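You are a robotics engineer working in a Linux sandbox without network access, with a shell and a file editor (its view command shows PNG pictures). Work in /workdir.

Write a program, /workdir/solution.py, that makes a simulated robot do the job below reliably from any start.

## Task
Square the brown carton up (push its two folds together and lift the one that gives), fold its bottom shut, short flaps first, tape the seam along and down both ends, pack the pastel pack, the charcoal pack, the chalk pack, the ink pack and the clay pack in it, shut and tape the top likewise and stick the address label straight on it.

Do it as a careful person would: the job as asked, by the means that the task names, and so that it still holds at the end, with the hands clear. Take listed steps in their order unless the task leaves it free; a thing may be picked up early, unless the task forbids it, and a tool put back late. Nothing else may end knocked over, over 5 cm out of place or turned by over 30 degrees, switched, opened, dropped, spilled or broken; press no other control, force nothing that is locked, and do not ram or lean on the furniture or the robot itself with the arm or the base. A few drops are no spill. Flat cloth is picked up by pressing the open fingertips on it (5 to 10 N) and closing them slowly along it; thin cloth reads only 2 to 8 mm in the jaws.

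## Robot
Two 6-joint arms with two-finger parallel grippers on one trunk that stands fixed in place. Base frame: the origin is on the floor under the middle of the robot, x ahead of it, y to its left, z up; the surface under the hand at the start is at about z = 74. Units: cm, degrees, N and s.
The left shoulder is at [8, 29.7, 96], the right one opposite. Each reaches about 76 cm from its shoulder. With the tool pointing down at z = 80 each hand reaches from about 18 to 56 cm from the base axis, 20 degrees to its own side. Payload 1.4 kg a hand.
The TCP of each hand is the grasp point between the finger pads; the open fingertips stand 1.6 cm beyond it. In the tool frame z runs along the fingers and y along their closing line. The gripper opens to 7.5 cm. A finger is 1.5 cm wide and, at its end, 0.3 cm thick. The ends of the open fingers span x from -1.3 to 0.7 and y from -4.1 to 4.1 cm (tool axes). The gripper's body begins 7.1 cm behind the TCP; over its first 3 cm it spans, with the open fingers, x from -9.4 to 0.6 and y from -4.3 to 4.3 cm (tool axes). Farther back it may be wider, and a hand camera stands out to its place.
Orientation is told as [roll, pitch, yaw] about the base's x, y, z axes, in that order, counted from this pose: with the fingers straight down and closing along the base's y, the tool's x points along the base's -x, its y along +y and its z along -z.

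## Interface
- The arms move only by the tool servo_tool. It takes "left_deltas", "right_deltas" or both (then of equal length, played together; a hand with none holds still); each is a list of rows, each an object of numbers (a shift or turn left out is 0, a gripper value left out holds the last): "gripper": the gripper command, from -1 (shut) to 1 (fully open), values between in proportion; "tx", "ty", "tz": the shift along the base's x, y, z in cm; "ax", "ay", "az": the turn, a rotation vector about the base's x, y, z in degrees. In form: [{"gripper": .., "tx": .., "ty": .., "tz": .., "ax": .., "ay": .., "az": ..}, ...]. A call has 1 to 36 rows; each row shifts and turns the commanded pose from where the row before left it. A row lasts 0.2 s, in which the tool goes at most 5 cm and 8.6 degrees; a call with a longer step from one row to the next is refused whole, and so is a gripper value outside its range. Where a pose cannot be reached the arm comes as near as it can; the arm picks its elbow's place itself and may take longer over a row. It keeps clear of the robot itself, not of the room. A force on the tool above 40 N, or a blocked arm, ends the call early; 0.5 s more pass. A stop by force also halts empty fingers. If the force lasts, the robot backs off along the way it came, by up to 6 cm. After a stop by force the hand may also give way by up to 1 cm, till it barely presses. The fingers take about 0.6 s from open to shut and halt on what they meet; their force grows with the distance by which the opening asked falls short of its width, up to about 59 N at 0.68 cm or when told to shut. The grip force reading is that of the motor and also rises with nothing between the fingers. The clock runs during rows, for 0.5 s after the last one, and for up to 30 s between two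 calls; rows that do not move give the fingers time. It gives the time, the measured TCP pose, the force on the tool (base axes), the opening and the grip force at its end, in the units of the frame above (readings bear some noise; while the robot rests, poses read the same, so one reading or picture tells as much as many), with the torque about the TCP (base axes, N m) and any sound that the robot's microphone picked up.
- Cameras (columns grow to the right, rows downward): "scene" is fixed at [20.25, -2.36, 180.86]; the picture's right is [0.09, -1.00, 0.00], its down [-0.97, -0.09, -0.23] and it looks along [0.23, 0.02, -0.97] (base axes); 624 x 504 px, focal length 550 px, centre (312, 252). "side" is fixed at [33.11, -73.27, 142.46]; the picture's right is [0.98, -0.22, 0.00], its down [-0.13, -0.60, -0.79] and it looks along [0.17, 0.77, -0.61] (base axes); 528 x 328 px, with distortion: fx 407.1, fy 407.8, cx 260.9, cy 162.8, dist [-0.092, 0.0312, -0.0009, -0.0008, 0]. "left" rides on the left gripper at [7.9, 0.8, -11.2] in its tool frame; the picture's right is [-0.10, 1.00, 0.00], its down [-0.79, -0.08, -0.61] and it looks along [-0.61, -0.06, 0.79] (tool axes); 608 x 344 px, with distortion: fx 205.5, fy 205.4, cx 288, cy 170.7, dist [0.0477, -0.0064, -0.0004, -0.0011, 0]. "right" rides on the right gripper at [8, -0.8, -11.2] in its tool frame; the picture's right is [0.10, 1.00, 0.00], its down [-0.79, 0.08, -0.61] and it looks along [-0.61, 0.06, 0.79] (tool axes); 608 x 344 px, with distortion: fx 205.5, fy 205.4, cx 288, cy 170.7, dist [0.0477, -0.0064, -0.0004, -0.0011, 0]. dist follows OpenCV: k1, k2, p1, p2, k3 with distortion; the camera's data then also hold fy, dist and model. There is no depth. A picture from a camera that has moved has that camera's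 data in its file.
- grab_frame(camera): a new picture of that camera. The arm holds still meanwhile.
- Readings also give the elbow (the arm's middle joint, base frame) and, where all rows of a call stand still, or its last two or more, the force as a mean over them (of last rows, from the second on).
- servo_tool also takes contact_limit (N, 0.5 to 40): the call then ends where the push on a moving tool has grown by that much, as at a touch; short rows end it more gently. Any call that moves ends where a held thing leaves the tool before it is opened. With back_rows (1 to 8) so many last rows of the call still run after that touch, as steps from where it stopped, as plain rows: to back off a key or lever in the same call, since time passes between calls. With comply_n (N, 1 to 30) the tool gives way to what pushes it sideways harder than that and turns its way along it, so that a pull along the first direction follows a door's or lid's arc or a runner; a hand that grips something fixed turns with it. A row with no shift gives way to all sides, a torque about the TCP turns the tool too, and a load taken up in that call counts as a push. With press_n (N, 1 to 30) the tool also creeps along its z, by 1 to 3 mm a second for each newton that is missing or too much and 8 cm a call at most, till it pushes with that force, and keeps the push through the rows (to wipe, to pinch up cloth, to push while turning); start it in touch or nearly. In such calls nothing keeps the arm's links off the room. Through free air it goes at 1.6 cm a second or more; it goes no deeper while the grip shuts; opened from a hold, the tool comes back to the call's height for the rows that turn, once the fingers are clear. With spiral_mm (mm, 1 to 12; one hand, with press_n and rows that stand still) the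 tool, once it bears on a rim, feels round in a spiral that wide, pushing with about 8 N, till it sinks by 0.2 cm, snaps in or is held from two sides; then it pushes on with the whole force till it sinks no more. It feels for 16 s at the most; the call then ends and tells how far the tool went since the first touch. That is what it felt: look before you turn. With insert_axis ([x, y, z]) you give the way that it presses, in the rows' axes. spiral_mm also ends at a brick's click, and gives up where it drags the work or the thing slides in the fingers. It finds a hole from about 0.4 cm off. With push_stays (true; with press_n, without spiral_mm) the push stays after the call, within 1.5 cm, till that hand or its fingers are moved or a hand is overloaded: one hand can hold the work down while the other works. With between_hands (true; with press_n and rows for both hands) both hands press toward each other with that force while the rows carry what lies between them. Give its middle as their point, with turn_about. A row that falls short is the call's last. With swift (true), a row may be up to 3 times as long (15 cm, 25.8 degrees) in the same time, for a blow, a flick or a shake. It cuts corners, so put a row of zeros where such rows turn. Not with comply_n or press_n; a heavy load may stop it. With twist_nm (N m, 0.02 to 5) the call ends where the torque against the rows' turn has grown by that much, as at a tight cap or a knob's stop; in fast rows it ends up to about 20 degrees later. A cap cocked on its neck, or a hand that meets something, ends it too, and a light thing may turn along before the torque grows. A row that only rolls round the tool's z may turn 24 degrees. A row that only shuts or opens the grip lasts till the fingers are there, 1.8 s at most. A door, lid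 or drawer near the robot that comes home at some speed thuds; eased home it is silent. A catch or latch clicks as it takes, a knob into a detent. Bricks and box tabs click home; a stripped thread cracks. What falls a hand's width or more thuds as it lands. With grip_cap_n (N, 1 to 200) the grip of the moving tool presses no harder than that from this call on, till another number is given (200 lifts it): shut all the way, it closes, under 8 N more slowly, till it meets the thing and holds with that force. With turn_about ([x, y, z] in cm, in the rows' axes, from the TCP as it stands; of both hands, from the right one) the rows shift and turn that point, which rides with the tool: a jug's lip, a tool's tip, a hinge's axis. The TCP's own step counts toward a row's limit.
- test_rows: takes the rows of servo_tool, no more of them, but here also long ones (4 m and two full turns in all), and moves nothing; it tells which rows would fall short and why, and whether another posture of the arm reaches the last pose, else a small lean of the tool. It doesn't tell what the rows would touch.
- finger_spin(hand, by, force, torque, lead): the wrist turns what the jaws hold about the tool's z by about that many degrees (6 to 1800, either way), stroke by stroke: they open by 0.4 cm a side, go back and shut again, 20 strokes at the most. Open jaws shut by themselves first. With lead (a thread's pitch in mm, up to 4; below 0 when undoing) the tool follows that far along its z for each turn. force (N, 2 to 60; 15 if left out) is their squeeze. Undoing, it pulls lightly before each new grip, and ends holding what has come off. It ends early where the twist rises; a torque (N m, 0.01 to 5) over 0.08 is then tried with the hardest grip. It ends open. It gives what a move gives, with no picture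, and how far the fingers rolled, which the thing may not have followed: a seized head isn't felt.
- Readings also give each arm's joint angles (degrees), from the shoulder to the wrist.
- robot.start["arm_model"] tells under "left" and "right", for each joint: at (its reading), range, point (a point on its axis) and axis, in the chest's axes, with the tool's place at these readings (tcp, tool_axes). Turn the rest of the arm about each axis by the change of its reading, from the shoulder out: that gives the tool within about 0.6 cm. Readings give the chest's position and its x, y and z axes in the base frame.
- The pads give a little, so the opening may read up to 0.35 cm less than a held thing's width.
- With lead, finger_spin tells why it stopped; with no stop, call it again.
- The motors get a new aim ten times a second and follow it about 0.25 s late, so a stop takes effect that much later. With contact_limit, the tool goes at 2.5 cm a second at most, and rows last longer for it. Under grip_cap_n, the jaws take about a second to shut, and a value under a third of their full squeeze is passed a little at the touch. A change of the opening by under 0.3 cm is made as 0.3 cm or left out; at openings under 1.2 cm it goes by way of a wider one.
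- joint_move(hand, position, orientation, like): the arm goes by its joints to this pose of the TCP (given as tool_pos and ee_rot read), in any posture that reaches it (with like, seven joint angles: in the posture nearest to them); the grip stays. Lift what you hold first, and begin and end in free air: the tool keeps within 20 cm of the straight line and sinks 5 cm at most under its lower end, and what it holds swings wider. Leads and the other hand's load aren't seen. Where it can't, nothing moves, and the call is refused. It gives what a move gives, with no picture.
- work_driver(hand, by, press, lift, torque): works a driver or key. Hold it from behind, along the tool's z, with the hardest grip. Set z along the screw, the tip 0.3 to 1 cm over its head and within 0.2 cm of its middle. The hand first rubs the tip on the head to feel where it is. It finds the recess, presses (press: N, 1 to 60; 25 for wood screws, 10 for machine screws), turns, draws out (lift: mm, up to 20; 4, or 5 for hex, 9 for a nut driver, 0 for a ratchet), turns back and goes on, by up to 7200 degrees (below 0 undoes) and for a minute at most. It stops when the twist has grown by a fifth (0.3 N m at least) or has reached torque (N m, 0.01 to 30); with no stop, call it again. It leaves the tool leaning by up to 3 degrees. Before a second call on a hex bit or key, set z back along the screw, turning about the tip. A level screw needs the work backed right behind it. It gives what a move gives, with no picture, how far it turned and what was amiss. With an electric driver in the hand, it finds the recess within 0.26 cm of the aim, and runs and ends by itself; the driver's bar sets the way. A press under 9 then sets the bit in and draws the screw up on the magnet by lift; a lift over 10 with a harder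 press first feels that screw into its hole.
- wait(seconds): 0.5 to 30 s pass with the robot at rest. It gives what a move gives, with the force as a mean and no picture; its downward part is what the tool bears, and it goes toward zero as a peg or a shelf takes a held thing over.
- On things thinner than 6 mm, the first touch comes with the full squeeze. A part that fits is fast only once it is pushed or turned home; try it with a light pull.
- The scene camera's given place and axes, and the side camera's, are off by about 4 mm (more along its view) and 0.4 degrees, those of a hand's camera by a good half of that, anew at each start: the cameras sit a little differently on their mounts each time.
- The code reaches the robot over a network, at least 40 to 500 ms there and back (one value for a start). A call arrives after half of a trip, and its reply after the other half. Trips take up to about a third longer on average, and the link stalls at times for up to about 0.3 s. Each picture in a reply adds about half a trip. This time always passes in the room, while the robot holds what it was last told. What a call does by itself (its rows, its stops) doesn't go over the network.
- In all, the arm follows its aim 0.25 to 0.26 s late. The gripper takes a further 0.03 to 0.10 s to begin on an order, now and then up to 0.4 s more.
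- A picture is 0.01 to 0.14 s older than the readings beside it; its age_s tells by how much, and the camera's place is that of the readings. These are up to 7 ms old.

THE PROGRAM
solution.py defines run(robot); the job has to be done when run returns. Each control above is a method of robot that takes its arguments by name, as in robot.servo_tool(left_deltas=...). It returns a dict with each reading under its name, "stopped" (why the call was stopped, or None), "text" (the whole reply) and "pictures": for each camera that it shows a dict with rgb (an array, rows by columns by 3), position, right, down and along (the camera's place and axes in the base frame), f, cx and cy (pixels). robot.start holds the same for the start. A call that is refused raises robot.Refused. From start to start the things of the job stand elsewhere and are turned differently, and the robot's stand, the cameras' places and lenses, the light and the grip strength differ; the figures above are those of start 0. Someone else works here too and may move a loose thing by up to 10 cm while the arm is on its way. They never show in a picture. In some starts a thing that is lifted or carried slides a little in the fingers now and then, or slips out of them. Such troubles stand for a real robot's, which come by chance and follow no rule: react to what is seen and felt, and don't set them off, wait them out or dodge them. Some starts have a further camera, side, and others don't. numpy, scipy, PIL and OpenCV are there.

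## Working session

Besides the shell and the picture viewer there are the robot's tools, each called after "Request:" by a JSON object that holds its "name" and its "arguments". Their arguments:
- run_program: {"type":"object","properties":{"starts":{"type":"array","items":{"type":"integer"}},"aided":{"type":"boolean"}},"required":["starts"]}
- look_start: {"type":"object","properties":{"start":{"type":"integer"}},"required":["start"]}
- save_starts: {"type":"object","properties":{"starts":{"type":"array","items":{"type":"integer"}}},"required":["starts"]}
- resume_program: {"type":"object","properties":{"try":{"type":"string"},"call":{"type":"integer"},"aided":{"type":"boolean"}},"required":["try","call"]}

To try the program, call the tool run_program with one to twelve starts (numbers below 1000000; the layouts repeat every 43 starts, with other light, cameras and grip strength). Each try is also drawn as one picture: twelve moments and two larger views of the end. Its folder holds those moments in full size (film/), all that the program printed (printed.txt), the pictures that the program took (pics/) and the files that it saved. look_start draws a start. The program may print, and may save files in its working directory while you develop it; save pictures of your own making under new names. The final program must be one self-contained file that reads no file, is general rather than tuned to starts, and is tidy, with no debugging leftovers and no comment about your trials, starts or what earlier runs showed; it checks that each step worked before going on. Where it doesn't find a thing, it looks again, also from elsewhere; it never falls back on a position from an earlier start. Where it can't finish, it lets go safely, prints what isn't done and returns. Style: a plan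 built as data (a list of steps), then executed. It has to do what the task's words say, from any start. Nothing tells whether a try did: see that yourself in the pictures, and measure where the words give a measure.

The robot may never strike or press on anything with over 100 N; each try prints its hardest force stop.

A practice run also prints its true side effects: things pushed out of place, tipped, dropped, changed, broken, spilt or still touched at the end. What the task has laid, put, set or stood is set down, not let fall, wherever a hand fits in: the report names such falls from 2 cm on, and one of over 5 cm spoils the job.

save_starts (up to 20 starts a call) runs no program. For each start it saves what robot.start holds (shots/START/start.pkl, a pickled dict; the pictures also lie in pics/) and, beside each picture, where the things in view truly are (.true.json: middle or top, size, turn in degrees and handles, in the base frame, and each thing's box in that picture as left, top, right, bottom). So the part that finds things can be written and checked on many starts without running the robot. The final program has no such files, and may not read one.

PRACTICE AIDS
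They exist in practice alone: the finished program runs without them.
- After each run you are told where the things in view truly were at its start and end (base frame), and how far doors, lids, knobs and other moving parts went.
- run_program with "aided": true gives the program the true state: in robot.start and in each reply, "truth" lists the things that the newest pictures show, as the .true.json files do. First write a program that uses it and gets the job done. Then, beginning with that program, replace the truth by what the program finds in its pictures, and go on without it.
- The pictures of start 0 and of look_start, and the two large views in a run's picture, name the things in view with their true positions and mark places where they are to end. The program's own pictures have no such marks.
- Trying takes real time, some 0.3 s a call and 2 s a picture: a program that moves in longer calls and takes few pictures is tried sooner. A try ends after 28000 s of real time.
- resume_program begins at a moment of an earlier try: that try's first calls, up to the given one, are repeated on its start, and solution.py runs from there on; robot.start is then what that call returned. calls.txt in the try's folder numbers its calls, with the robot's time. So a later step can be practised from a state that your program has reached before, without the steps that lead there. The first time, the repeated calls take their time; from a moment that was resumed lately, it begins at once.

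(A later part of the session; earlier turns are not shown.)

```bash
cd /workdir; cat parts/p2* parts/p3*
```

```text
# ---------------------------------------------------------------- pictures

# Hues as (log red/green, log blue/green), counted from the blue mat's.
HUES = {
    "mat": [(0, 0), (0.08, -0.03), (-0.06, 0.04)],
    "grey": [(0.24, -0.17), (0.32, -0.25)],
    "brown": [(0.48, -0.48), (0.56, -0.58)],
    "orange": [(0.7, -0.72), (0.82, -0.95), (0.92, -1.3)],
    "yellow": [(0.42, -0.9), (0.5, -1.3)],
    "red": [(0.72, -0.3), (1.0, -0.34), (1.35, -0.5)],
    "green": [(0.05, -0.42), (-0.15, -0.56), (-0.35, -0.72)],
    "blue": [(0.1, 0.17), (0, 0.3), (-0.12, 0.45)],
}
COLOURS = list(HUES) + ["dark", "white", "hidden"]
HIDDEN = COLOURS.index("hidden")
MAT_TONE = vec(-0.25, 0.16, 4.7)
CORNERS = np.array([(x, y, z) for x in (-1, 1) for y in (-1, 1) for z in (-1, 1)])


def colour_map(rgb):
    """For each pixel, its place in COLOURS."""
    log = np.log(cv2.GaussianBlur(rgb.astype(np.float32), (0, 0), 0.6) + 4)
    tone = np.stack([log[..., 0] - log[..., 1], log[..., 2] - log[..., 1], log.mean(-1)], -1)
    mat = (norm(tone[..., :2] - MAT_TONE[:2]) < 0.2) & (tone[..., 2] > 3.8)
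    tone -= np.median(tone[mat], 0) if mat.sum() > 3000 else MAT_TONE
    colours = np.argmin([np.min([np.hypot(tone[..., 0] - a, tone[..., 1] - b) for a, b in hues], 0) for hues in HUES.values()], 0)
    mat = (norm(tone[..., :2]) < 0.1).astype(np.float32)
    light = tone[..., 2] - cv2.blur(mat * tone[..., 2], (51, 51)) / (cv2.blur(mat, (51, 51)) + 0.02)
    grey = colours == COLOURS.index("grey")
    colours[grey & (light < -0.3)] = COLOURS.index("dark")
    colours[grey & (light > 0.3)] = COLOURS.index("white")
    return colours.astype(np.uint8)


def corners(solid):
    centre, rotation, half = solid
    return centre + (CORNERS * half) @ rotation.T


def hand_parts(pose, width):
    """The fingers and the gripper's body as convex sets of points."""
    finger = np.array([(x, y, z) for z, wide, thick in ((1.8, 1.2, 0.5), (-4.5, 7, 2.4), (-7.1, 9, 2.4))
                       for x in (0.9, -wide) for y in (width / 2 - 0.15, width / 2 + thick)])
    body = corners(block((-4.4, 0, -8.6), (5.2, 5.5, 1.7)))
    return [pose[0] + part @ pose[1].T for part in (finger, finger * (1, -1, 1), body)]


class View:
    """A picture sorted into colours, with the robot's own arms blanked."""

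    def __init__(self, picture, rig=None, correction=UNMOVED):
        rotation = Rotation.from_matrix(np.array([picture[name] for name in ("right", "down", "along")]).T).as_matrix()
        self.origin, self.axes = compose(correction, (vec(*picture["position"]), rotation))
        self.focal = vec(picture["f"], picture.get("fy", picture["f"]))
        self.centre = vec(picture["cx"], picture["cy"])
        self.rgb = picture["rgb"]
        if "dist" in picture:
            matrix = np.array([(self.focal[0], 0, self.centre[0]), (0, self.focal[1], self.centre[1]), (0, 0, 1)])
            self.rgb = cv2.undistort(self.rgb, matrix, vec(*picture["dist"]))
        self.colours = colour_map(self.rgb)
        hidden = (self.rgb.max(-1) == 0).astype(np.uint8) if "dist" in picture else np.zeros_like(self.colours)
        for hand in SIDE if rig else ():
            pose = rig.pose(hand)
            hidden |= self.outline(hand_parts(pose, rig.width(hand)))
            if norm(pose[0] - self.origin) > 15:
                centres, radii = arm_balls(hand, inverse(hand, *pose)[0], hand_balls(0)[-4:])
                for pixel, depth, radius in zip(self.project(centres), self.depth(centres), radii + 1):
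                    if depth > radius:
                        cv2.circle(hidden, tuple(pixel.astype(int).tolist()), int(self.focal[0] * radius / depth), 1, -1)
        self.colours[hidden > 0] = HIDDEN

    def depth(self, points):
        return (points - self.origin) @ self.axes[:, 2]

    def project(self, points):
        local = (points - self.origin) @ self.axes
        return self.centre + self.focal * np.clip(local[..., :2] / np.maximum(local[..., 2:], 0.5), -20, 20)

    def on_level(self, pixels, z):
        """Where the sight lines of pixels meet a height."""
        rays = np.concatenate([(pixels - self.centre) / self.focal, np.ones_like(pixels[..., :1])], -1) @ self.axes.T
        return self.origin + rays * (z - self.origin[2]) / np.minimum(rays[..., 2:], -1e-3)

    def weights(self, other=0.0, **weights):
        return np.array([weights.get(name, 0 if name == "hidden" else other) for name in COLOURS], np.float32)[self.colours]

    def colour_at(self, points):
        pixels = self.project(points).round().astype(int)
        inside = ((pixels >= 0) & (pixels < self.colours.shape[::-1])).all(-1)
        pixels = pixels * inside[..., None]
        return np.array(COLOURS)[np.where(inside, self.colours[pixels[..., 1], pixels[..., 0]], HIDDEN)]

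    def outline(self, parts):
        """The pixels that convex sets of points cover."""
        mask = np.zeros_like(self.colours)
        for part in parts:
            if self.depth(part).max() > 1:
                cv2.fillConvexPoly(mask, cv2.convexHull((self.project(part) * 16).round().astype(np.int32)), 1, shift=4)
        return mask

    def blank(self, *solids):
        self.colours[self.outline([corners(solid) for solid in solids]) > 0] = HIDDEN

    def share(self, parts, *colours):
        """The part of an outline's visible pixels that has one of these colours, and their number."""
        seen = self.colours[(self.outline(parts) > 0) & (self.colours != HIDDEN)]
        return np.isin(seen, [COLOURS.index(name) for name in colours]).sum() / max(len(seen), 1), len(seen)

    def patches(self, z, least, *colours):
        """The points, at a height, of each patch of these colours that covers so many square cm; largest first."""
        mask = np.isin(self.colours, [COLOURS.index(name) for name in colours]).astype(np.uint8)
        mask = cv2.morphologyEx(cv2.morphologyEx(mask, cv2.MORPH_OPEN, np.ones((2, 2))), cv2.MORPH_CLOSE, np.ones((3, 3)))
        count, labels, stats, _ = cv2.connectedComponentsWithStats(mask)
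        found = []
        for label in 1 + np.flatnonzero(stats[1:, 4] > 12):
            points = self.on_level(np.argwhere(labels == label)[:, ::-1].astype(float), z)
            area = np.sum(self.depth(points) ** 3) / self.focal.prod() / (self.origin[2] - z)
            if area > least:
                found.append((area, points))
        return [points for _, points in sorted(found, key=lambda item: -item[0])]

    def spots(self, z, apart, *colours):
        """The thickest spots of these colours, at a height and so far apart."""
        mask = np.isin(self.colours, [COLOURS.index(name) for name in colours]).astype(np.uint8)
        thickness = cv2.distanceTransform(cv2.morphologyEx(mask, cv2.MORPH_CLOSE, np.ones((2, 2))), cv2.DIST_L2, 5)
        rows, columns = np.nonzero((thickness >= cv2.dilate(thickness, np.ones((7, 7)))) & (thickness > 1.5))
        points = self.on_level(np.stack([columns, rows], -1).astype(float), z)
        sizes, found = thickness[rows, columns] * self.depth(points) / self.focal[0], []
        for i in np.argsort(-sizes):
            if 0.45 < sizes[i] < 5 and all(norm(points[i, :2] - other) > apart for other in found):
                found.append(points[i, :2])
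        return found

    def fit(self, layers, starts, steps, doubt=lambda values: 0):
        """The values with which a shape best covers its colours.

        Each layer is a function from values to convex parts, with a weight for each pixel.
        """
        def cost(values):
            return doubt(values) - sum(cv2.sumElems(cv2.copyTo(weights, self.outline(shape(values))))[0] for shape, weights in layers)

        def refine(values, scale):
            simplex = values + scale * np.vstack([np.zeros(len(steps)), np.diag(steps)])
            return minimize(cost, values, method="Nelder-Mead", options=dict(initial_simplex=simplex, xatol=0.1 * scale, fatol=1e9)).x

        best = min((refine(values, 1) for values in sorted((vec(*start) for start in starts), key=cost)[:4]), key=cost)
        return refine(refine(best, 0.5), 0.25)

# ---------------------------------------------------------------- the things; a place is (x, y, yaw)

PACKS = {"pastel": ("orange", vec(8.5, 5.6, 2.4)), "charcoal": ("dark", vec(10, 4, 2.2)),
         "chalk": ("green", vec(8.2, 5.2, 2.8)), "ink": ("blue", vec(6.2, 4.2, 4)), "clay": ("red", vec(7, 4.5, 2.4))}
LABEL, LABEL_Z = vec(11.4, 7.6, 0), 81.5
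GUN_Z, ROLL, ROLLER, GUN_WEIGHT_AT = 76.9, vec(13, 2.6, 0), vec(23.5, -3.5, 0), vec(11, 1, 0)
HANDLE = block((0.3, 0, 0), (6.3, 1.15, 1.5))
HALF_LONG, HALF_SHORT, FLAP = 11.2, 7.7, 7.5
FLAPS = ("left", "right", "near", "far")
BOTTOM_UP, UPRIGHT, LID = 91.3, 83.9, 0.55  # the heights of the upper short flaps' creases, and of the shut lid over them


def on(place, local, z=0):
    """Points given in a place's own axes, their heights counted from z."""
    return vec(place[0], place[1], z) + np.asarray(local) @ turn(Z, place[2]).T


def standing(place, size, floor=TABLE):
    return block((place[0], place[1], floor + size[2] / 2), vec(*size) / 2, turn(Z, place[2]))


def disc(centre, radius, low, high):
    return np.array([centre + vec(radius * cos(a), radius * sin(a), z) for a in range(0, 360, 20) for z in (low, high)])


def flat_panels(place):
    panels = ((7.5, 22, 25.3, 0.2), (-11, 15, 24.5, 0.4), (11, 15, 24.5, 0.8), (-7.5, 22, 25.3, 1.1))
    return [block(on(place, (s, 0, up), TABLE), (long / 2, wide / 2, 0.18), turn(Z, place[2])) for s, long, wide, up in panels]


def flat_shape(place):
    return [corners(panel) for panel in flat_panels(place)]


def gun_handle(place):
    return [on(place, corners(HANDLE), GUN_Z), on(place, disc(ROLL, 3.6, 2.7, 2.8), GUN_Z)]


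def gun_roll(place):
    return [on(place, disc(ROLL, 5.3, -2.4, 2.4), GUN_Z)]


def label_shape(place, z=LABEL_Z):
    return [corners(standing(place, LABEL, z))]


def middle(points):
    return points[:, :2].mean(0)


def find_flat(view, near=None):
    """The place of the flat carton; its yaw runs along its length, to the left."""
    weights = view.weights(brown=1, mat=-1)
    spots = [near[:2]] if near is not None else [middle(p) for p in view.patches(TABLE, 60, "brown") if middle(p)[0] < 70]
    starts = [(x + dx, y + dy, yaw) for x, y in spots[:3] for dx in (-4, 0, 4) for dy in (-4, 0, 4) for yaw in range(50, 131, 10)]
    if starts:
        place = view.fit([(flat_shape, weights)], starts, (2, 2, 5))
        rim = on(place, [(21.5 * side, 4 * i, 1) for side in (-1, 1) for i in range(-2, 3)]
                 + [(5 * i, 15.5 * side, 1) for side in (-1, 1) for i in range(-3, 4)], TABLE)
        if view.share(flat_shape(place), "brown")[0] > 0.85 and np.mean(view.colour_at(rim) == "brown") < 0.2:
            return place
    return None


def axes(place):
    """The ways along the carton to its left end, and across it away from the robot."""
    return turn(Z, place[2]) @ X, turn(Z, place[2]) @ -Y


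def tube_shape(place):
    """The walls of the squared carton that lies on a long side; a fourth value is the angle at its corners."""
    along, across = axes(place)
    foot = [at_height(place, TABLE) + side * HALF_LONG * along for side in (-1, 1)]
    ring = foot + [point + 2 * HALF_SHORT * (sin(place[3]) * Z + cos(place[3]) * along) for point in foot[::-1]]
    return [np.array([point + end * across for point in (ring[i - 1], ring[i]) for end in (-12.4, 12.4)]) for i in range(4)]


def carton_shape(place, crease, flaps):
    """The standing carton with its flaps folded by these angles; a fourth value is the angle at its corners."""
    a, b = turn(Z, place[2] + (90 - place[3]) / 2) @ X * HALF_LONG, turn(Z, place[2] + (90 + place[3]) / 2) @ X * HALF_SHORT
    parts, floor = [], []
    for out, edge, angle in zip((a, -a, b, -b), (b, b, a, a), (flaps[name] for name in FLAPS)):
        rim = at_height(place, crease + 0.2) + out + np.array([edge, -edge])
        inward = -unit(out - edge * (out @ edge) / (edge @ edge))
        floor.append(rim - (crease + 0.2 - TABLE) * Z)
        parts += [np.vstack([rim, floor[-1]]), np.vstack([rim, rim + FLAP * (cos(angle) * Z + sin(angle) * inward)])]
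    return parts + [np.vstack(floor)] * (crease == UPRIGHT)


def find_brown(view, shape, near, slack=4):
    """The place and corner angle with which a shape of the carton fits the picture."""
    weights = view.weights(brown=1, orange=0.5, mat=-1)
    expected, scale = np.r_[near[:3], 90], vec(1, 1, 4, slack)
    far = [middle(patch) for patch in view.patches(TABLE + 10, 80, "brown", "orange") if norm(middle(patch) - near[:2]) < 25]
    for starts in ([expected + (x, y, yaw, 0) for x in (-2, 0, 2) for y in (-2, 0, 2) for yaw in (-10, 0, 10)],
                   [(x, y, near[2] + yaw, 90) for x, y in far[:2] for yaw in range(-90, 90, 15)]):
        if starts:
            place = view.fit([(shape, weights)], starts, (1, 1, 4, 4), lambda values: 4 * np.abs((values - expected) / scale).sum())
            bare, count = view.share(shape(place), "mat")
            brown = view.share(shape(place), "brown", "orange")[0]
            if bare < 0.06 and brown > 0.55 and count > 0.15 * view.outline(shape(place)).sum():
                return place
    return None


def find_pack(view, name, likely, floor=TABLE):
    """The place of a pack that lies flat at a height, at a spot that is likely."""
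    colour, size = PACKS[name]

    def shape(place, grown=0):
        return [corners(standing(place, size + (grown, grown, 0), floor))]

    def band(place):
        return [on(place, size * [(x, y, 1) for x in (0.14, 0.42) for y in (-0.46, 0.46)], floor)]

    body = view.weights(-1, **{"grey": 0.3, "white": 0.3, "brown": -0.7, colour: 1})
    layers = [(shape, 1.3 * body), (lambda place: shape(place, 1.6), -0.3 * body), (band, view.weights(white=0.7, **{colour: -0.7}))]
    best, best_mark = None, 0.55
    for x, y in [spot for spot in view.spots(floor + size[2], 4, colour) if likely(spot)][:8]:
        starts = [(x + d * cos(yaw), y + d * sin(yaw), yaw) for yaw in range(0, 360, 20) for d in (0, 1.5, 3)]
        place = view.fit(layers, starts, (1, 1, 8))
        (own, count), (wide, wide_count) = (view.share(shape(place, grown), colour, "white", "grey") for grown in (0, 2.4))
        spill = (wide * wide_count - own * count) / max(wide_count - count, 1)
        mark = min(own, 3 * view.share(shape(place), colour)[0], 0.2 + view.share(band(place), "white", "grey")[0],
                   1.3 * count / max(view.outline(shape(place)).sum(), 1)) - 0.6 * max(spill - 0.25, 0)
        if mark > best_mark and all(likely(on(place, (side * size[0] / 2, 0, 0))[:2]) for side in (-1, 1)):
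            best, best_mark = place, mark
    return best


def find_gun(view, near=None):
    """The place of the tape gun's handle; its yaw points to the nose."""
    layers = [(gun_handle, view.weights(-1, red=1)), (gun_roll, view.weights(-1, red=0.5, orange=1, yellow=0.5, brown=0.4))]
    spots = [middle(patch) for patch in view.patches(GUN_Z + 2, 8, "red")]
    starts = [(*(spot - turn(Z, yaw)[:2] @ part), yaw) for spot in spots for part in (0 * ROLL, ROLL) for yaw in range(-180, 180, 15)]
    starts = starts if near is None else [near] + [start for start in starts if norm(near[:2] - start[:2]) < 14]
    if starts:
        place = view.fit(layers, starts, (1, 1, 5))
        (red, count), (roll, _) = view.share(gun_handle(place)[:1], "red"), view.share(gun_roll(place), "red", "orange", "brown")
        if red > 0.7 and roll > 0.7 and count > 0.4 * view.outline(gun_handle(place)[:1]).sum() > 0:
            return place
    return None


def find_sway(view, gun):
    """How far sideways the roller of the carried gun lies from where it would with the gun at this pose."""
    def swayed(points, values):
        return gun[0] + ((points - 5 * X) @ turn(Y, values[1]).T + (5, values[2], values[0])) @ gun[1].T

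    def shape(points):
        return lambda values: [swayed(points, values)]

    roll = shape(disc(ROLL, 5.3, -2.4, 2.4))
    layers = [(roll, view.weights(-1, orange=1, yellow=1, red=0.5, brown=-0.3, white=0)),
              (shape(corners(HANDLE)), view.weights(-1, red=1, dark=-0.05, grey=-0.1, orange=-0.2))]
    values = view.fit(layers, [(0, pitch, 0) for pitch in (-7, 0, 7)], (0.5, 3, 0.7), lambda values: 3 * np.sum((values / (0.5, 5, 0.8)) ** 2))
    share, count = view.share(roll(values), "orange", "yellow", "red")
    return (swayed(ROLLER, values) - swayed(ROLLER, 0 * values)) @ gun[1][:, 2] if share > 0.4 and count > 300 else None


def find_label(view, z=LABEL_Z, near=None):
    """The place of the address label; its yaw runs along its length."""
    weights = view.weights(-1, white=1, grey=-0.2, dark=-0.5)
    best, best_mark = None, 0.45
    for patch in view.patches(z, 25, "white"):
        x, y = middle(patch)
        if np.ptp(patch, axis=0).max() > 20 or (norm(near[:2] - (x, y)) > 14 if near is not None else not (45 < x < 95 and -45 < y < 5)):
            continue
        place = view.fit([(lambda p: label_shape(p, z), weights)], [(x, y, yaw) for yaw in range(-90, 90, 10)], (1, 1, 5))
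        rim = on(place, [(x, y, 0) for x in range(-2, 7) for y in (-4.8, 4.8)], z)
        mark = view.share(label_shape(place, z), "white", "grey")[0] - np.mean(view.colour_at(rim) == "white")
        if mark > best_mark:
            best, best_mark = vec(place[0], place[1], wrap(place[2], 180)), mark
    return best


def find_room(view):
    """The table's front edge, and solids for the wall, the board and the cloth."""
    patches = view.patches(TABLE, 40, "mat")
    if not patches:
        raise Failed("the table is not in view")
    mat = np.vstack([patch for patch in patches if abs(middle(patch)[1] - 5) < 50 and 15 < middle(patch)[0] < 95])
    front, left = np.percentile(mat[:, 0], 0.3), np.percentile(mat[:, 1], 99.8)
    lines = np.arange(0, 31, 3)
    ends = np.array([np.max(mat[abs(mat[:, 1] - y) < 1, 0], initial=55) for y in lines])
    slope = np.median([(ends[j] - ends[i]) / (lines[j] - lines[i]) for j in range(len(lines)) for i in range(j)])
    board = (np.median(ends - slope * lines), 0, -np.degrees(np.arctan(np.clip(slope, -0.3, 0.3))))
    right = max([y for y in range(-20, 0) if view.colour_at(on(board, (3.5, y, 0), TABLE)) == "mat"], default=-20)
    solids = {"wall": block((50, max(left, 40) + 6, 110), (90, 5, 60)),
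              "board": block(on(board, (5, right + 30, 95)), (5, 30, 21), turn(Z, board[2]))}
    cloth = [patch for patch in view.patches(TABLE + 2, 25, "yellow") if middle(patch)[1] < -30]
    low, high = np.percentile(cloth[0], (0.5, 99.5), axis=0) if cloth else (vec(35, -70, 76), vec(65, -42, 76))
    solids["cloth"] = block((low + high) / 2, (high - low) / 2 + (0, 0, 3))
    return front, solids


def around(place, distance):
    return lambda spot: norm(spot - place[:2]) < distance
```

```bash
cd /workdir; cat dev/dv.py; cat dev/lg.sh; W=170 dev/lg.sh 124_start37 6 7; W=170 dev/lg.sh 124_start30 6 7
```

```text
"""dev layer: loads the parts into one namespace, adds logging, truth and checkpoints"""
import glob, pickle, os, sys, time
for _f in sorted(glob.glob('/workdir/parts/p*.py')): exec(compile(open(_f).read(),_f,'exec'),globals())
np.set_printoptions(precision=2,suppress=True,linewidth=220)
V=vec
class DRig(Job):
    def __init__(s,robot,n=0):
        Job.__init__(s,robot); s.n=n; s.truth={}; s.k=0; s.heed(robot.start); s.log=[]; s.tag=''
    def __getstate__(s): return {k:v for k,v in s.__dict__.items() if k!='robot'}
    def heed(s,r):
        for t in r.get('truth') or []: s.truth[t['name']]=t
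        if r.get('pictures'):
            s.last={t['name']:t for t in r.get('truth') or []}; s.aided=bool(s.truth)
            if 'scene' in r['pictures'] and s.last:
                c,yaw,_,_=true_carton(s,s.last)
                if c is not None and yaw==yaw: s.true_box=V(*c[:2],yaw)
    def call(s,control,**kw):
        s.n+=1; r=Rig.call(s,control,**kw); s.heed(r)
        for l in r.get('text','').split('\n'):
            if any(w in l.lower() for w in ('sound','heard','micro')): print('   SOUND [%d]'%s.n,l[:200])
        if control=='servo_tool' and 'out of reach' in r['text']: print('   !! [%d]'%s.n,[l[:200] for l in r['text'].split('\n') if 'out of reach' in l])
        elif r.get('stopped') and 'contact_limit' not in kw:
            print('   !! [%d]'%s.n,r['stopped'][:110])
            for h in SIDE: s.show(h)
        return r
    def route(s,h,goal,width):
        w=Rig.route(s,h,goal,width); q=np.array([np.interp(np.linspace(0,3,31),range(4),j) for j in w.T]).T; c=s.clearance(h,q,width)
        if c[3:-3].min()<2: print('   route',h,'[%d] clearance'%s.n,c[::3].round(1))
        return w
    def show(s,h,tag=''):
        p,R=s.pose(h); q,m=inverse(h,*s.aim[h])
        print(f"[{s.n}] {tag} {h[0]} t{s.reading['clock']} p{p.round(1)} e{(p-s.aim[h][0]).round(1)} r{turn_between(s.aim[h][1],R).round(0)} m{m:.0f} F{s.force(h)} w{s.width(h)}")
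    def pic(s,cam,name=''):
        r=s.call('grab_frame',camera=cam); P=r['pictures'][cam]; s.k+=1; name=f'p{s.k:03d}_{name}_{cam}'
        cv2.imwrite(name+'.png',P['rgb'][:,:,::-1])
        pickle.dump(dict(P=P,r={k:v for k,v in s.reading.items() if k not in('pictures','arm_model')},truth=r.get('truth'),aim=dict(s.aim),errors=s.errors,places=dict(s.places),n=s.n),open(name+'.pkl','wb'))
        return P
    def picture(s,camera): return s.pic(camera,s.tag)
    def save(s,name,extra=None):
        pickle.dump((s,extra),open(f'ck_{name}.pkl','wb')); print('CHECKPOINT',name,'call',s.n,'t',s.reading['clock'])
    def box(s,tag='',cam='scene'):
        r=s.call('grab_frame',camera=cam); T={t['name']:t for t in r['truth']}
        W={k:V(*T[n]['centre']) for k,n in (('f','brown carton'),('b','brown carton back wall'),('l','brown carton left wall'),('r','brown carton right wall')) if n in T}
        ax=[T[n]['axis'] for n in T if n.endswith('wall')]
        fl=' '.join('%s%s%d'%(k[13],k.split()[3][0],round(t['now'])) for k,t in sorted(T.items()) if k.endswith('flap') and abs(t['now'])>1.5)
        c=(W['f']+W['b'])/2 if 'f' in W and 'b' in W else (W['l']+W['r'])/2 if 'l' in W and 'r' in W else None
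        yaw=T['brown carton']['yaw']%180 if 'brown carton' in T else None
        if tag is not None: print(tag,'c',None if c is None else c.round(1),'yaw',yaw,'axis',ax[:1],'shear',s.truth['brown carton left wall']['now'],fl,'F',s.force('left').round(),s.force('right').round())
        return c,yaw
    def world(s):
        for k,t in s.truth.items():
            if k.endswith('pack') or k in('red tape gun','label feeder'):
                s.solids[k.split()[-2] if 'gun' not in k else 'gun']=block(t['centre'],V(*t['size'])/2,turn(Z,t['yaw']))
def old(robot,path):
    sys.path.insert(0,'/workdir/dev'); o=pickle.load(open('/workdir/runs/'+path,'rb'))
    s=DRig.__new__(DRig); s.robot=type('R',(),{'start':o.r}); Rig.__init__(s,s.robot); s.robot=robot; s.aim=dict(o.cmd); s.n=o.n; s.truth=o.truth; s.k=0; return s
def resume(robot,path):
    s,extra=pickle.load(open('/workdir/runs/'+path,'rb')); s.robot=robot; s.k=0; s.__dict__.setdefault('sounds',''); s.__dict__.setdefault('adrift',set()); s.__dict__.setdefault('loosened',False); s.solids.pop('mount',0); s.solids.pop('mast',0); s.solids.update(BODY); return s,extra
import contextlib, traceback
@contextlib.contextmanager
def logged():
    with open('log.txt','w',buffering=1) as f, contextlib.redirect_stdout(f):
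        try: yield
        except Exception: traceback.print_exc(file=f)
def true_place(g,k):
    t=g.truth.get({'label':'address label','gun':'red tape gun','flat':'brown carton'}.get(k,k+' pack'))
    if t is None: return None
    if k=='gun': return V(*t['handles'][0][:2],t['yaw'])
    if k=='flat': return V(*(V(*t['centre'])+7.5*V(cos(t['yaw']),sin(t['yaw']),0))[:2],t['yaw']+180)
    return V(*t['centre'][:2],t['yaw']+90)
def err(g,k,p=None):
    t=true_place(g,k); p=g.places.get(k) if p is None else p
    return None if t is None or p is None else V(*(p-t)[:2],wrap(p[2]-t[2],180)).round(1)
def true_carton(g,T):
    W={k:V(*T[n]['centre']) for k,n in (('f','brown carton'),('b','brown carton back wall'),('l','brown carton left wall'),('r','brown carton right wall')) if n in T}
    c=(W['f']+W['b'])/2 if 'f' in W and 'b' in W else (W['l']+W['r'])/2 if 'l' in W and 'r' in W else None
    sh=g.truth.get('brown carton left wall',{}).get('now',90); yaw=T['brown carton']['yaw']%180 if 'brown carton' in T else np.nan
    fl=' '.join('%s%s%d'%(k[13],k.split()[3][0],round(t['now'])) for k,t in sorted(T.items()) if k.endswith('flap') and abs(t['now'])>2.5)
    return c,yaw,sh,fl
class Stop(BaseException): pass
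def go(g,first=0,until=99,patience=99):
    g.until,g.patience,g.troubles=until,patience,0
    try: print("UNDONE",execute(g,first))
    except Stop: pass
def fmt(a): return '%.1f'%a if isinstance(a,(float,np.floating)) else str(a.round(1)) if isinstance(a,np.ndarray) else str([fmt(x) for x in a]).replace("'",'') if isinstance(a,(list,tuple)) else str(a)
def dbg(g,*a):
    if not isinstance(g,DRig): return
    if a[0]=='step': g.tag='s%02d'%a[1]; print('=====',a[1],PLAN[a[1]][0]); return
    if a[0]=='done':
        g.save('%02d'%a[1])
        if a[1]>=getattr(g,'until',99): raise Stop()
        return
    if a[0]=='trouble':
        t=traceback.extract_tb(sys.exc_info()[2]); print('TROUBLE [%d]'%g.n,type(sys.exc_info()[1]).__name__,' > '.join('%s:%d'%(f.name,f.lineno) for f in t[1:])); g.troubles=getattr(g,'troubles',0)+1
        if g.troubles>getattr(g,'patience',99): print(sys.exc_info()[1]); raise Stop()
        return
    key=a[-1] if isinstance(a[-1],str) and a[-1] in('truth','roller','pack','label','gun','slide') and len(a)>1 else None; s=' '.join(fmt(x) for x in (a[:-1] if key else a)); x=''
    try:
        if a[0] in('seek','seek near') and a[2] is not None:
            if a[1] in('carton','tube'):
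                c,yaw,sh,fl=true_carton(g,g.last)
                if c is not None: x='err %s shear %d %s'%(fmt(V(*(a[2][:2]-c[:2]),wrap(a[2][2]-yaw,180))),sh,fl)
            elif a[1] in('label','gun','flat',*PACKS): x='err %s'%err(g,a[1],a[2])
        if key and g.aided:
            g.call('grab_frame',camera='right' if key in('roller','gun') else 'scene'); T=g.last
            if key=='truth': c,yaw,sh,fl=true_carton(g,T); x='| c %s yaw %.0f shear %.0f %s'%(fmt(c),yaw,sh,fl)
            if key=='roller' and 'red tape gun' in T:
                p=g.true_box; t,B=axes(p); G=T['red tape gun']; H=V(*G['handles'][0])-V(*p[:2],g.crease+LID); d=V(*G['centre'])-V(*G['handles'][0])
                z=complex(d@t,d[2]); z=z/abs(z)*np.sqrt(max(9.51**2-(d@B)**2,1))*np.exp(1j*np.radians(18.9))*23.76/9.51
                x='| true '+fmt(V(H@t+z.real,H[2]+z.imag,H@B+2.5*d@B,np.degrees(np.angle(-z))-8.47))
            if key=='gun':
                G=T['red tape gun']; P=compose(g.pose('right'),undo(g.grasp)); H=(V(*G['handles'][0])-P[0])@P[1]; C=(V(*G['centre'])-P[0])@P[1]; x='| handle %s centre-handle %s'%(fmt(H),fmt(C-H))
            if key=='slide':
                g.call('grab_frame',camera='left'); t=g.truth[a[1]+' pack']; x='| %s yaw %d tilt %d'%(fmt(V(*t['centre'])),t['yaw']+90,t['tilt'])
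            if key in('pack','label'):
                if key=='pack': g.call('grab_frame',camera='left')
                t=g.truth[a[1]+' pack' if key=='pack' else 'address label']; p=g.true_box; A,B=axes(p); d=V(*t['centre'])-V(*p[:2],0)
                x='| s %.1f b %.1f z %s yaw %d tilt %d'%(d@A,d@B,t['foot_top_z'],wrap(t['yaw']+90-p[2],180),t['tilt'])
        if key=='roller': x+=' F '+fmt(g.force('right'))
    except Exception as e: x='?'+repr(e)
    print('[%d t%d]'%(g.n,g.reading['clock']),s,x)
del run
def run_plan(g,first=0,last=99):
    """dev executor: no retries, a checkpoint after each step"""
    for i,(words,step,*args) in list(enumerate(PLAN))[first:last+1]:
        g.tag='s%02d'%i; print('=====',i,words); step(g,*args); g.save('%02d'%i)
def auto(robot,run,ck):
    return resume(robot,'%s_%s/ck_%02d.pkl'%(run,os.path.basename(os.getcwd()).split('_')[1],ck))[0]
#!/bin/bash
# lg.sh run [from-step] [to-step]
for d in $(ls -d /workdir/runs/$1 /workdir/runs/$1_* 2>/dev/null); do echo "--- $(basename $d)"; sed -n "/===== ${2:-[0-9]*} /,/===== ${3:-99} /p" $d/log.txt | grep -v -E "^ +(File|\^|~|try|g=|raise|g\.tag|route|return|job\.|self\.)|CHECK|Traceback" | sed -E 's/ (bb|fb|lb|rb)90//g; s/ shear (8[6-9]|9[0-4])//; s/ +/ /g; s/\[ /[/g' | cut -c1-${W:-150}; done
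--- 124_start37
===== 6 square the carton up
[69 t119] seek flat [26.2 -2.1 78.3] err [-0.2 0.6 1.3]
[69 t119] flat goal [26.2 -2.1 78.3] [34. -1. 91.] [7. 3.] [0. 0.] 
[72 t127] seek flat None 
[79 t142] seek pastel [29.9 27.7 125. ] err [-0.2 1. -0. ]
[79 t142] seek charcoal [22.8 40.7 21. ] err [-0.7 1.3 2. ]
[79 t142] seek chalk [50.8 17.4 248.7] err [-0.1 1.2 0.7]
[79 t142] seek ink [43.2 37. 317.5] err [-0.5 1.3 0.5]
[79 t142] seek clay [44.7 26.9 150.1] err [-0.1 1.1 -1.9]
[80 t142] seek flat [33.6 -0.8 90. ] err [-0.2 0.7 1. ]
[80 t142] flat goal [33.6 -0.8 90. ] [34. -1. 91.] [0.2 0. ] [0. 0.] 
[83 t151] seek flat [33.6 -0.9 90. ] err [-0.2 0.6 1. ]
[85 t156] touch 0 0.0 [[33.7 19.2 73.9], [33.8 -20.8 74.2]] [-0.6 2.7 6.2] [1. -0.4 7.3] 
[87 t160] height 0.1 
[92 t167] gaps 17 [37.3 37.3 37.2 37.1 35.8] | c [33.6 -0.6 80.2] yaw 90 shear 32 
[100 t180] straddled 0.0 | c [34. -4.6 74.8] yaw 88 shear 2 
[102 t184] height 0.0 
[104 t187] gaps 8 [40.7 38.2] | c [33.7 -4.4 81.1] yaw 90 shear 30 
[106 t189] opening 50 [0.4 0.6 0.1] [0. -0.2 -0.1] | c [35. -4.4 84.6] yaw 90 shear 66 
[108 t191] opening 65 [-0.1 -0.1 0.1] [0. -0.1 -0.1] | c [36.2 -1.7 85.6] yaw 90 shear 79 
[110 t193] opening 74 [-0.4 -0.7 -0.2] [0. 0.1 0. ] | c [37.3 1.2 86.4] yaw 90 shear 74 
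[112 t195] opening 82 [-0.1 0.5 0.6] [0. -0.1 -0.3] | c [38. 3.2 88.9] yaw 91 shear 58 
[114 t196] opening 88 [0.4 0.7 0.8] [0. -0.3 -0.3] | c [38.4 2.7 89.8] yaw 91 shear 53 
 SOUND [118] heard: thud
[119 t205] leant [-1. 2. 15.1] | c [39.7 -8. 77.8] yaw 91 shear 28 
[120 t207] tipping 0 [-0.8 2.3 11.7] [1. -0.2 1.2] 
[121 t208] tipping 2 [-1.6 0.4 9.1] [-1.9 1. 1. ] 
[123 t229] bent [-1.6 0.3 9. ] | c [39.7 -8. 77.8] yaw 91 shear 28 
[125 t233] seek tube [39.3 -0.9 91.2 144.8] err [-0.4 7. 0.2] shear 27 
===== 7 stand it bottom up
--- 124_start30
===== 6 square the carton up
[66 t108] seek flat [40.8 -1.5 89.9] err [0.3 0.5 -0.1]
[66 t108] flat goal [40.8 -1.5 89.9] [40. -7. 91.] [7.6 -3. ] [0. 0.] 
[69 t117] seek flat [40.7 -1.4 90.3] err [0.2 0.6 0.3]
[76 t131] seek pastel [64.1 11.9 239.8] err [0.8 0.7 -1.2]
[76 t131] seek charcoal [28.5 29.1 262.8] err [0.3 0.9 -1.2]
[76 t131] seek chalk [44.3 21.6 170.8] err [0.5 0.7 -0.2]
[76 t131] seek ink [38.4 39.1 45.4] err [0.2 0.8 -0.6]
[76 t131] seek clay [59.2 18.8 4.7] err [0.3 0.7 -0.3]
[77 t131] seek flat [40.2 -5.7 92. ] err [0.2 0.5 0. ]
[77 t131] flat goal [40.2 -5.7 92. ] [40. -7. 91.] [1.6 -3. ] [0. 0.] 
[80 t140] seek flat [40.2 -5.8 92.3] err [0.3 0.4 0.3]
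[87 t153] seek pastel [64.1 11.9 239.8] err [0.8 0.7 -1.2]
[87 t153] seek charcoal [28.5 29.1 262.6] err [0.3 0.9 -1.4]
[87 t153] seek chalk [44.3 21.6 171.1] err [0.5 0.7 0.1]
[87 t153] seek ink [38.4 39.1 45.7] err [0.2 0.8 -0.3]
[87 t153] seek clay [59.2 18.8 5.4] err [0.3 0.7 0.4]
[88 t153] seek flat [40.1 -6. 92.1] err [0.3 0.5 0.1]
[88 t153] flat goal [40.1 -6. 92.1] [40. -7. 91.] [0.9 -3. ] [0. 0.] 
[91 t162] seek flat [40.2 -6.1 92.1] err [0.3 0.4 0.1]
[93 t167] touch -3 0.9 [[36.6 13.8 74. ], [38.5 -26.1 73.7]] [-0.3 4.4 6.9] [1. -0.9 5. ] 
[95 t170] height 0.1 
[100 t177] gaps 17 [37.2 37.5 37.4 37.3 36.1] | c [39.8 -5.6 79.8] yaw 92 shear 30 
[108 t190] straddled 0.1 | c [39.8 -6.6 75. ] yaw 93 shear 5 
[110 t193] height 0.1 
[115 t201] gaps 17 [37.1 36.5 36.3 36.2 36. ] | c [40. -7.2 80.3] yaw 92 shear 34 
[117 t202] opening 50 [-0.2 -2.1 -0.9] [0. 0.6 0.6] | c [39.8 -7. 82.9] yaw 91 shear 51 
[119 t204] opening 65 [-0.6 -2.4 -0.5] [0. 1.3 1. ] | c [39.9 -4.1 85.6] yaw 89 shear 77 
[121 t206] opening 74 [-0.4 0.3 0.8] [0. 1.3 0.4] | c [40.4 0.6 85.3] yaw 91 shear 84 
[123 t207] opening 82 [-0.4 0.1 0.6] [0. 1.2 -0. ] | c [40.5 4. 85.4] yaw 90 
[125 t208] opening 88 [-0.2 0.6 0.3] [0. 1. -0.3] | c [40.6 3.6 85.3] yaw 90 
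 !! [129] stopped in row 5 (left hand): the held thing left the tool; the commanded pose is now the measured one
[129] l t217.0 p[36.6 3.3 94.9] e[0.1 -9.2 -0.7] r[11. -2. -1.] m48 F[-2.1 0.6 0.5] w3.52
[129] r t217.0 p[11.3 -47.3 99. ] e[0.3 -0.3 0. ] r[-1. -1. -0.] m9 F[2.4 -1.5 1.3] w0.0
TROUBLE [129] Failed square:249 > set_creases:219 > line:259 > follow:256 > play:232
Could not square the carton up: the move was stopped: stopped in row 5 (left hand): the held thing left the tool; the commanded pose is now the measured one
===== 6 square the carton up
[134 t224] seek tube [41. 1.8 115.4 44.8] err [3.6 -5. 2.4] shear 45 
===== 7 stand it bottom up
```

```bash
cd /workdir; ls runs/124_start37 runs/124_start37/pics | head -120; sed -n 85,130p runs/124_start37/calls.txt | cut -c1-160
```

```text
runs/124_start37:
calls.txt
ck_00.pkl
ck_01.pkl
ck_02.pkl
ck_03.pkl
ck_04.pkl
ck_05.pkl
ck_06.pkl
ck_29.pkl
film
film.png
log.txt
p001_s00_scene.pkl
p001_s00_scene.png
p002_s01_left.pkl
p002_s01_left.png
p003_s01_left.pkl
p003_s01_left.png
p004_s01_left.pkl
p004_s01_left.png
p005_s01_left.pkl
p005_s01_left.png
p006_s01_left.pkl
p006_s01_left.png
p007_s01_left.pkl
p007_s01_left.png
p008_s01_left.pkl
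p008_s01_left.png
p009_s01_left.pkl
p009_s01_left.png
p010_s01_scene.pkl
p010_s01_scene.png
p011_s02_right.pkl
p011_s02_right.png
p012_s02_right.pkl
p012_s02_right.png
p013_s02_right.pkl
p013_s02_right.png
p014_s02_right.pkl
p014_s02_right.png
p015_s02_right.pkl
p015_s02_right.png
p016_s02_right.pkl
p016_s02_right.png
p017_s02_right.pkl
p017_s02_right.png
p018_s02_right.pkl
p018_s02_right.png
p019_s02_scene.pkl
p019_s02_scene.png
p020_s03_left.pkl
p020_s03_left.png
p021_s03_left.pkl
p021_s03_left.png
p022_s04_scene.pkl
p022_s04_scene.png
p023_s04_right.pkl
p023_s04_right.png
p024_s06_scene.pkl
p024_s06_scene.png
p025_s06_scene.pkl
p025_s06_scene.png
p026_s06_scene.pkl
p026_s06_scene.png
p027_s06_scene.pkl
p027_s06_scene.png
p028_s06_scene.pkl
p028_s06_scene.png
p029_s06_scene.pkl
p029_s06_scene.png
p030_s07_scene.pkl
p030_s07_scene.png
p031_s07_scene.pkl
p031_s07_scene.png
p032_s07_scene.pkl
p032_s07_scene.png
p033_s29_scene.pkl
p033_s29_scene.png
p034_s29_scene.pkl
p034_s29_scene.png
p035_s29_side.pkl
p035_s29_side.png
p036_s29_right.pkl
p036_s29_right.png
p037_s29_scene.pkl
p037_s29_scene.png
pics
printed.txt
solution.py

runs/124_start37/pics:
000_left.json
000_left.png
000_right.json
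000_right.png
000_scene.json
000_scene.png
000_side.json
000_side.png
004_scene.json
004_scene.png
007_left.json
007_left.png
009_left.json
009_left.png
012_left.json
012_left.png
014_left.json
014_left.png
017_left.json
017_left.png
019_left.json
019_left.png
022_left.json
022_left.png
024_left.json
024_left.png
027_scene.json
027_scene.png
85 156.6 s servo_tool
86 158.6 s servo_tool
87 160.1 s servo_tool
88 163.2 s servo_tool
89 164.5 s servo_tool
90 165.9 s servo_tool
91 167.2 s servo_tool
92 167.4 s grab_frame
93 169.9 s servo_tool
94 172.8 s servo_tool
95 174.4 s servo_tool
96 176.3 s servo_tool
97 178.4 s servo_tool
98 179.6 s servo_tool
99 180.7 s servo_tool
100 180.9 s grab_frame
101 182.8 s servo_tool
102 184.3 s servo_tool
103 187.6 s servo_tool
104 187.8 s grab_frame
105 189.8 s servo_tool
106 190.1 s grab_frame
107 191.7 s servo_tool
108 191.9 s grab_frame
109 193.4 s servo_tool
110 193.6 s grab_frame
111 195.2 s servo_tool
112 195.4 s grab_frame
113 196.4 s servo_tool
114 196.7 s grab_frame
115 197.8 s servo_tool
116 199.3 s servo_tool
117 202.8 s servo_tool
118 205.4 s servo_tool
119 205.6 s grab_frame
120 207.2 s servo_tool
121 208.8 s servo_tool
122 229.5 s wait
123 229.7 s grab_frame
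124 233.8 s servo_tool
125 234.0 s grab_frame
126 239.4 s servo_tool
127 239.6 s grab_frame
128 242.2 s servo_tool
129 244.1 s servo_tool
130 244.3 s grab_frame
```

```bash
cd /workdir; ls runs/124_start37/pics | grep -E "^(08|09|10|11|12)[0-9]_.*png"; cat mont.py | head -20; P=runs/124_start37/pics; python3 mont.py v/m.png 4 1.4 $(for n in 092 100 104 106 110 114 119 125; do echo $P/${n}_scene.png@170,170,470,400; done)
```

```text
085_scene.png
089_scene.png
097_scene.png
098_scene.png
101_scene.png
111_scene.png
120_scene.png
124_scene.png
126_scene.png
128_scene.png
import sys,cv2,numpy as np,glob,os
# usage: mont.py out cols scale files...
out,cols,sc=sys.argv[1],int(sys.argv[2]),float(sys.argv[3])
ims=[]
for f in sys.argv[4:]:
    crop=None
    if '@' in f: f,c=f.split('@'); crop=list(map(int,c.split(',')))
    f=sorted(glob.glob(f))[0]; a=cv2.imread(f)
    if crop: a=a[crop[1]:crop[3],crop[0]:crop[2]]
    a=cv2.resize(a,None,fx=sc,fy=sc,interpolation=cv2.INTER_CUBIC if sc>1 else cv2.INTER_AREA)
    cv2.putText(a,os.path.basename(f)[:-4],(3,14),0,0.45,(0,255,255),1)
    ims.append(a)
H=max(a.shape[0] for a in ims);W=max(a.shape[1] for a in ims)
rows=(len(ims)+cols-1)//cols
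M=np.zeros((rows*H,cols*W,3),np.uint8)
for i,a in enumerate(ims): M[i//cols*H:i//cols*H+a.shape[0],i%cols*W:i%cols*W+a.shape[1]]=a
cv2.imwrite(out,M)Traceback (most recent call last):
  File "/workdir/mont.py", line 8, in <module>
    f=sorted(glob.glob(f))[0]; a=cv2.imread(f)
      ~~~~~~~~~~~~~~~~~~~~^^^
IndexError: list index out of range
```

View /workdir/v/m.png

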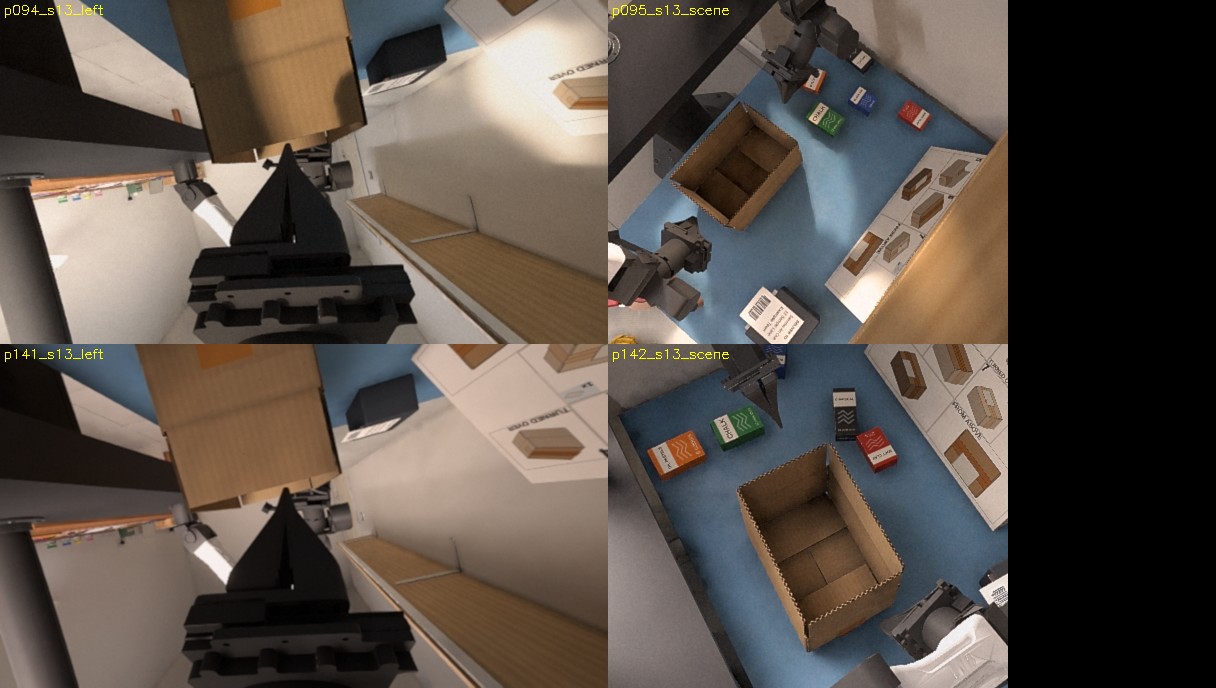

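```bash
cd /workdir; P=runs/124_start37/pics; ls $P | grep png | tr '\n' ' '; python3 - <<E
import cv2
print(cv2.imread('$P/004_scene.png').shape)
E
```

```text
000_left.png 000_right.png 000_scene.png 000_side.png 004_scene.png 007_left.png 009_left.png 012_left.png 014_left.png 017_left.png 019_left.png 022_left.png 024_left.png 027_scene.png 029_right.png 032_right.png 034_right.png 037_right.png 039_right.png 042_right.png 044_right.png 047_right.png 049_scene.png 052_left.png 064_scene.png 065_left.png 066_left.png 067_scene.png 069_right.png 075_scene.png 077_right.png 085_scene.png 089_scene.png 097_scene.png 098_scene.png 101_scene.png 111_scene.png 120_scene.png 124_scene.png 126_scene.png 128_scene.png 130_scene.png 132_scene.png 134_scene.png 139_scene.png 144_scene.png 146_scene.png 148_scene.png 151_scene.png 156_scene.png 159_scene.png 164_scene.png 167_scene.png 171_scene.png 172_scene.png 173_side.png 175_right.png 180_scene.png 182_right.png 189_scene.png (504, 624, 3)
```

```bash
cd /workdir; P=runs/124_start37/pics; python3 mont.py v/m.png 4 1.2 $(for n in 111 120 124 126 130 134 139 146; do echo $P/${n}_scene.png@150,150,470,420; done)
```

```text
(no output)
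```

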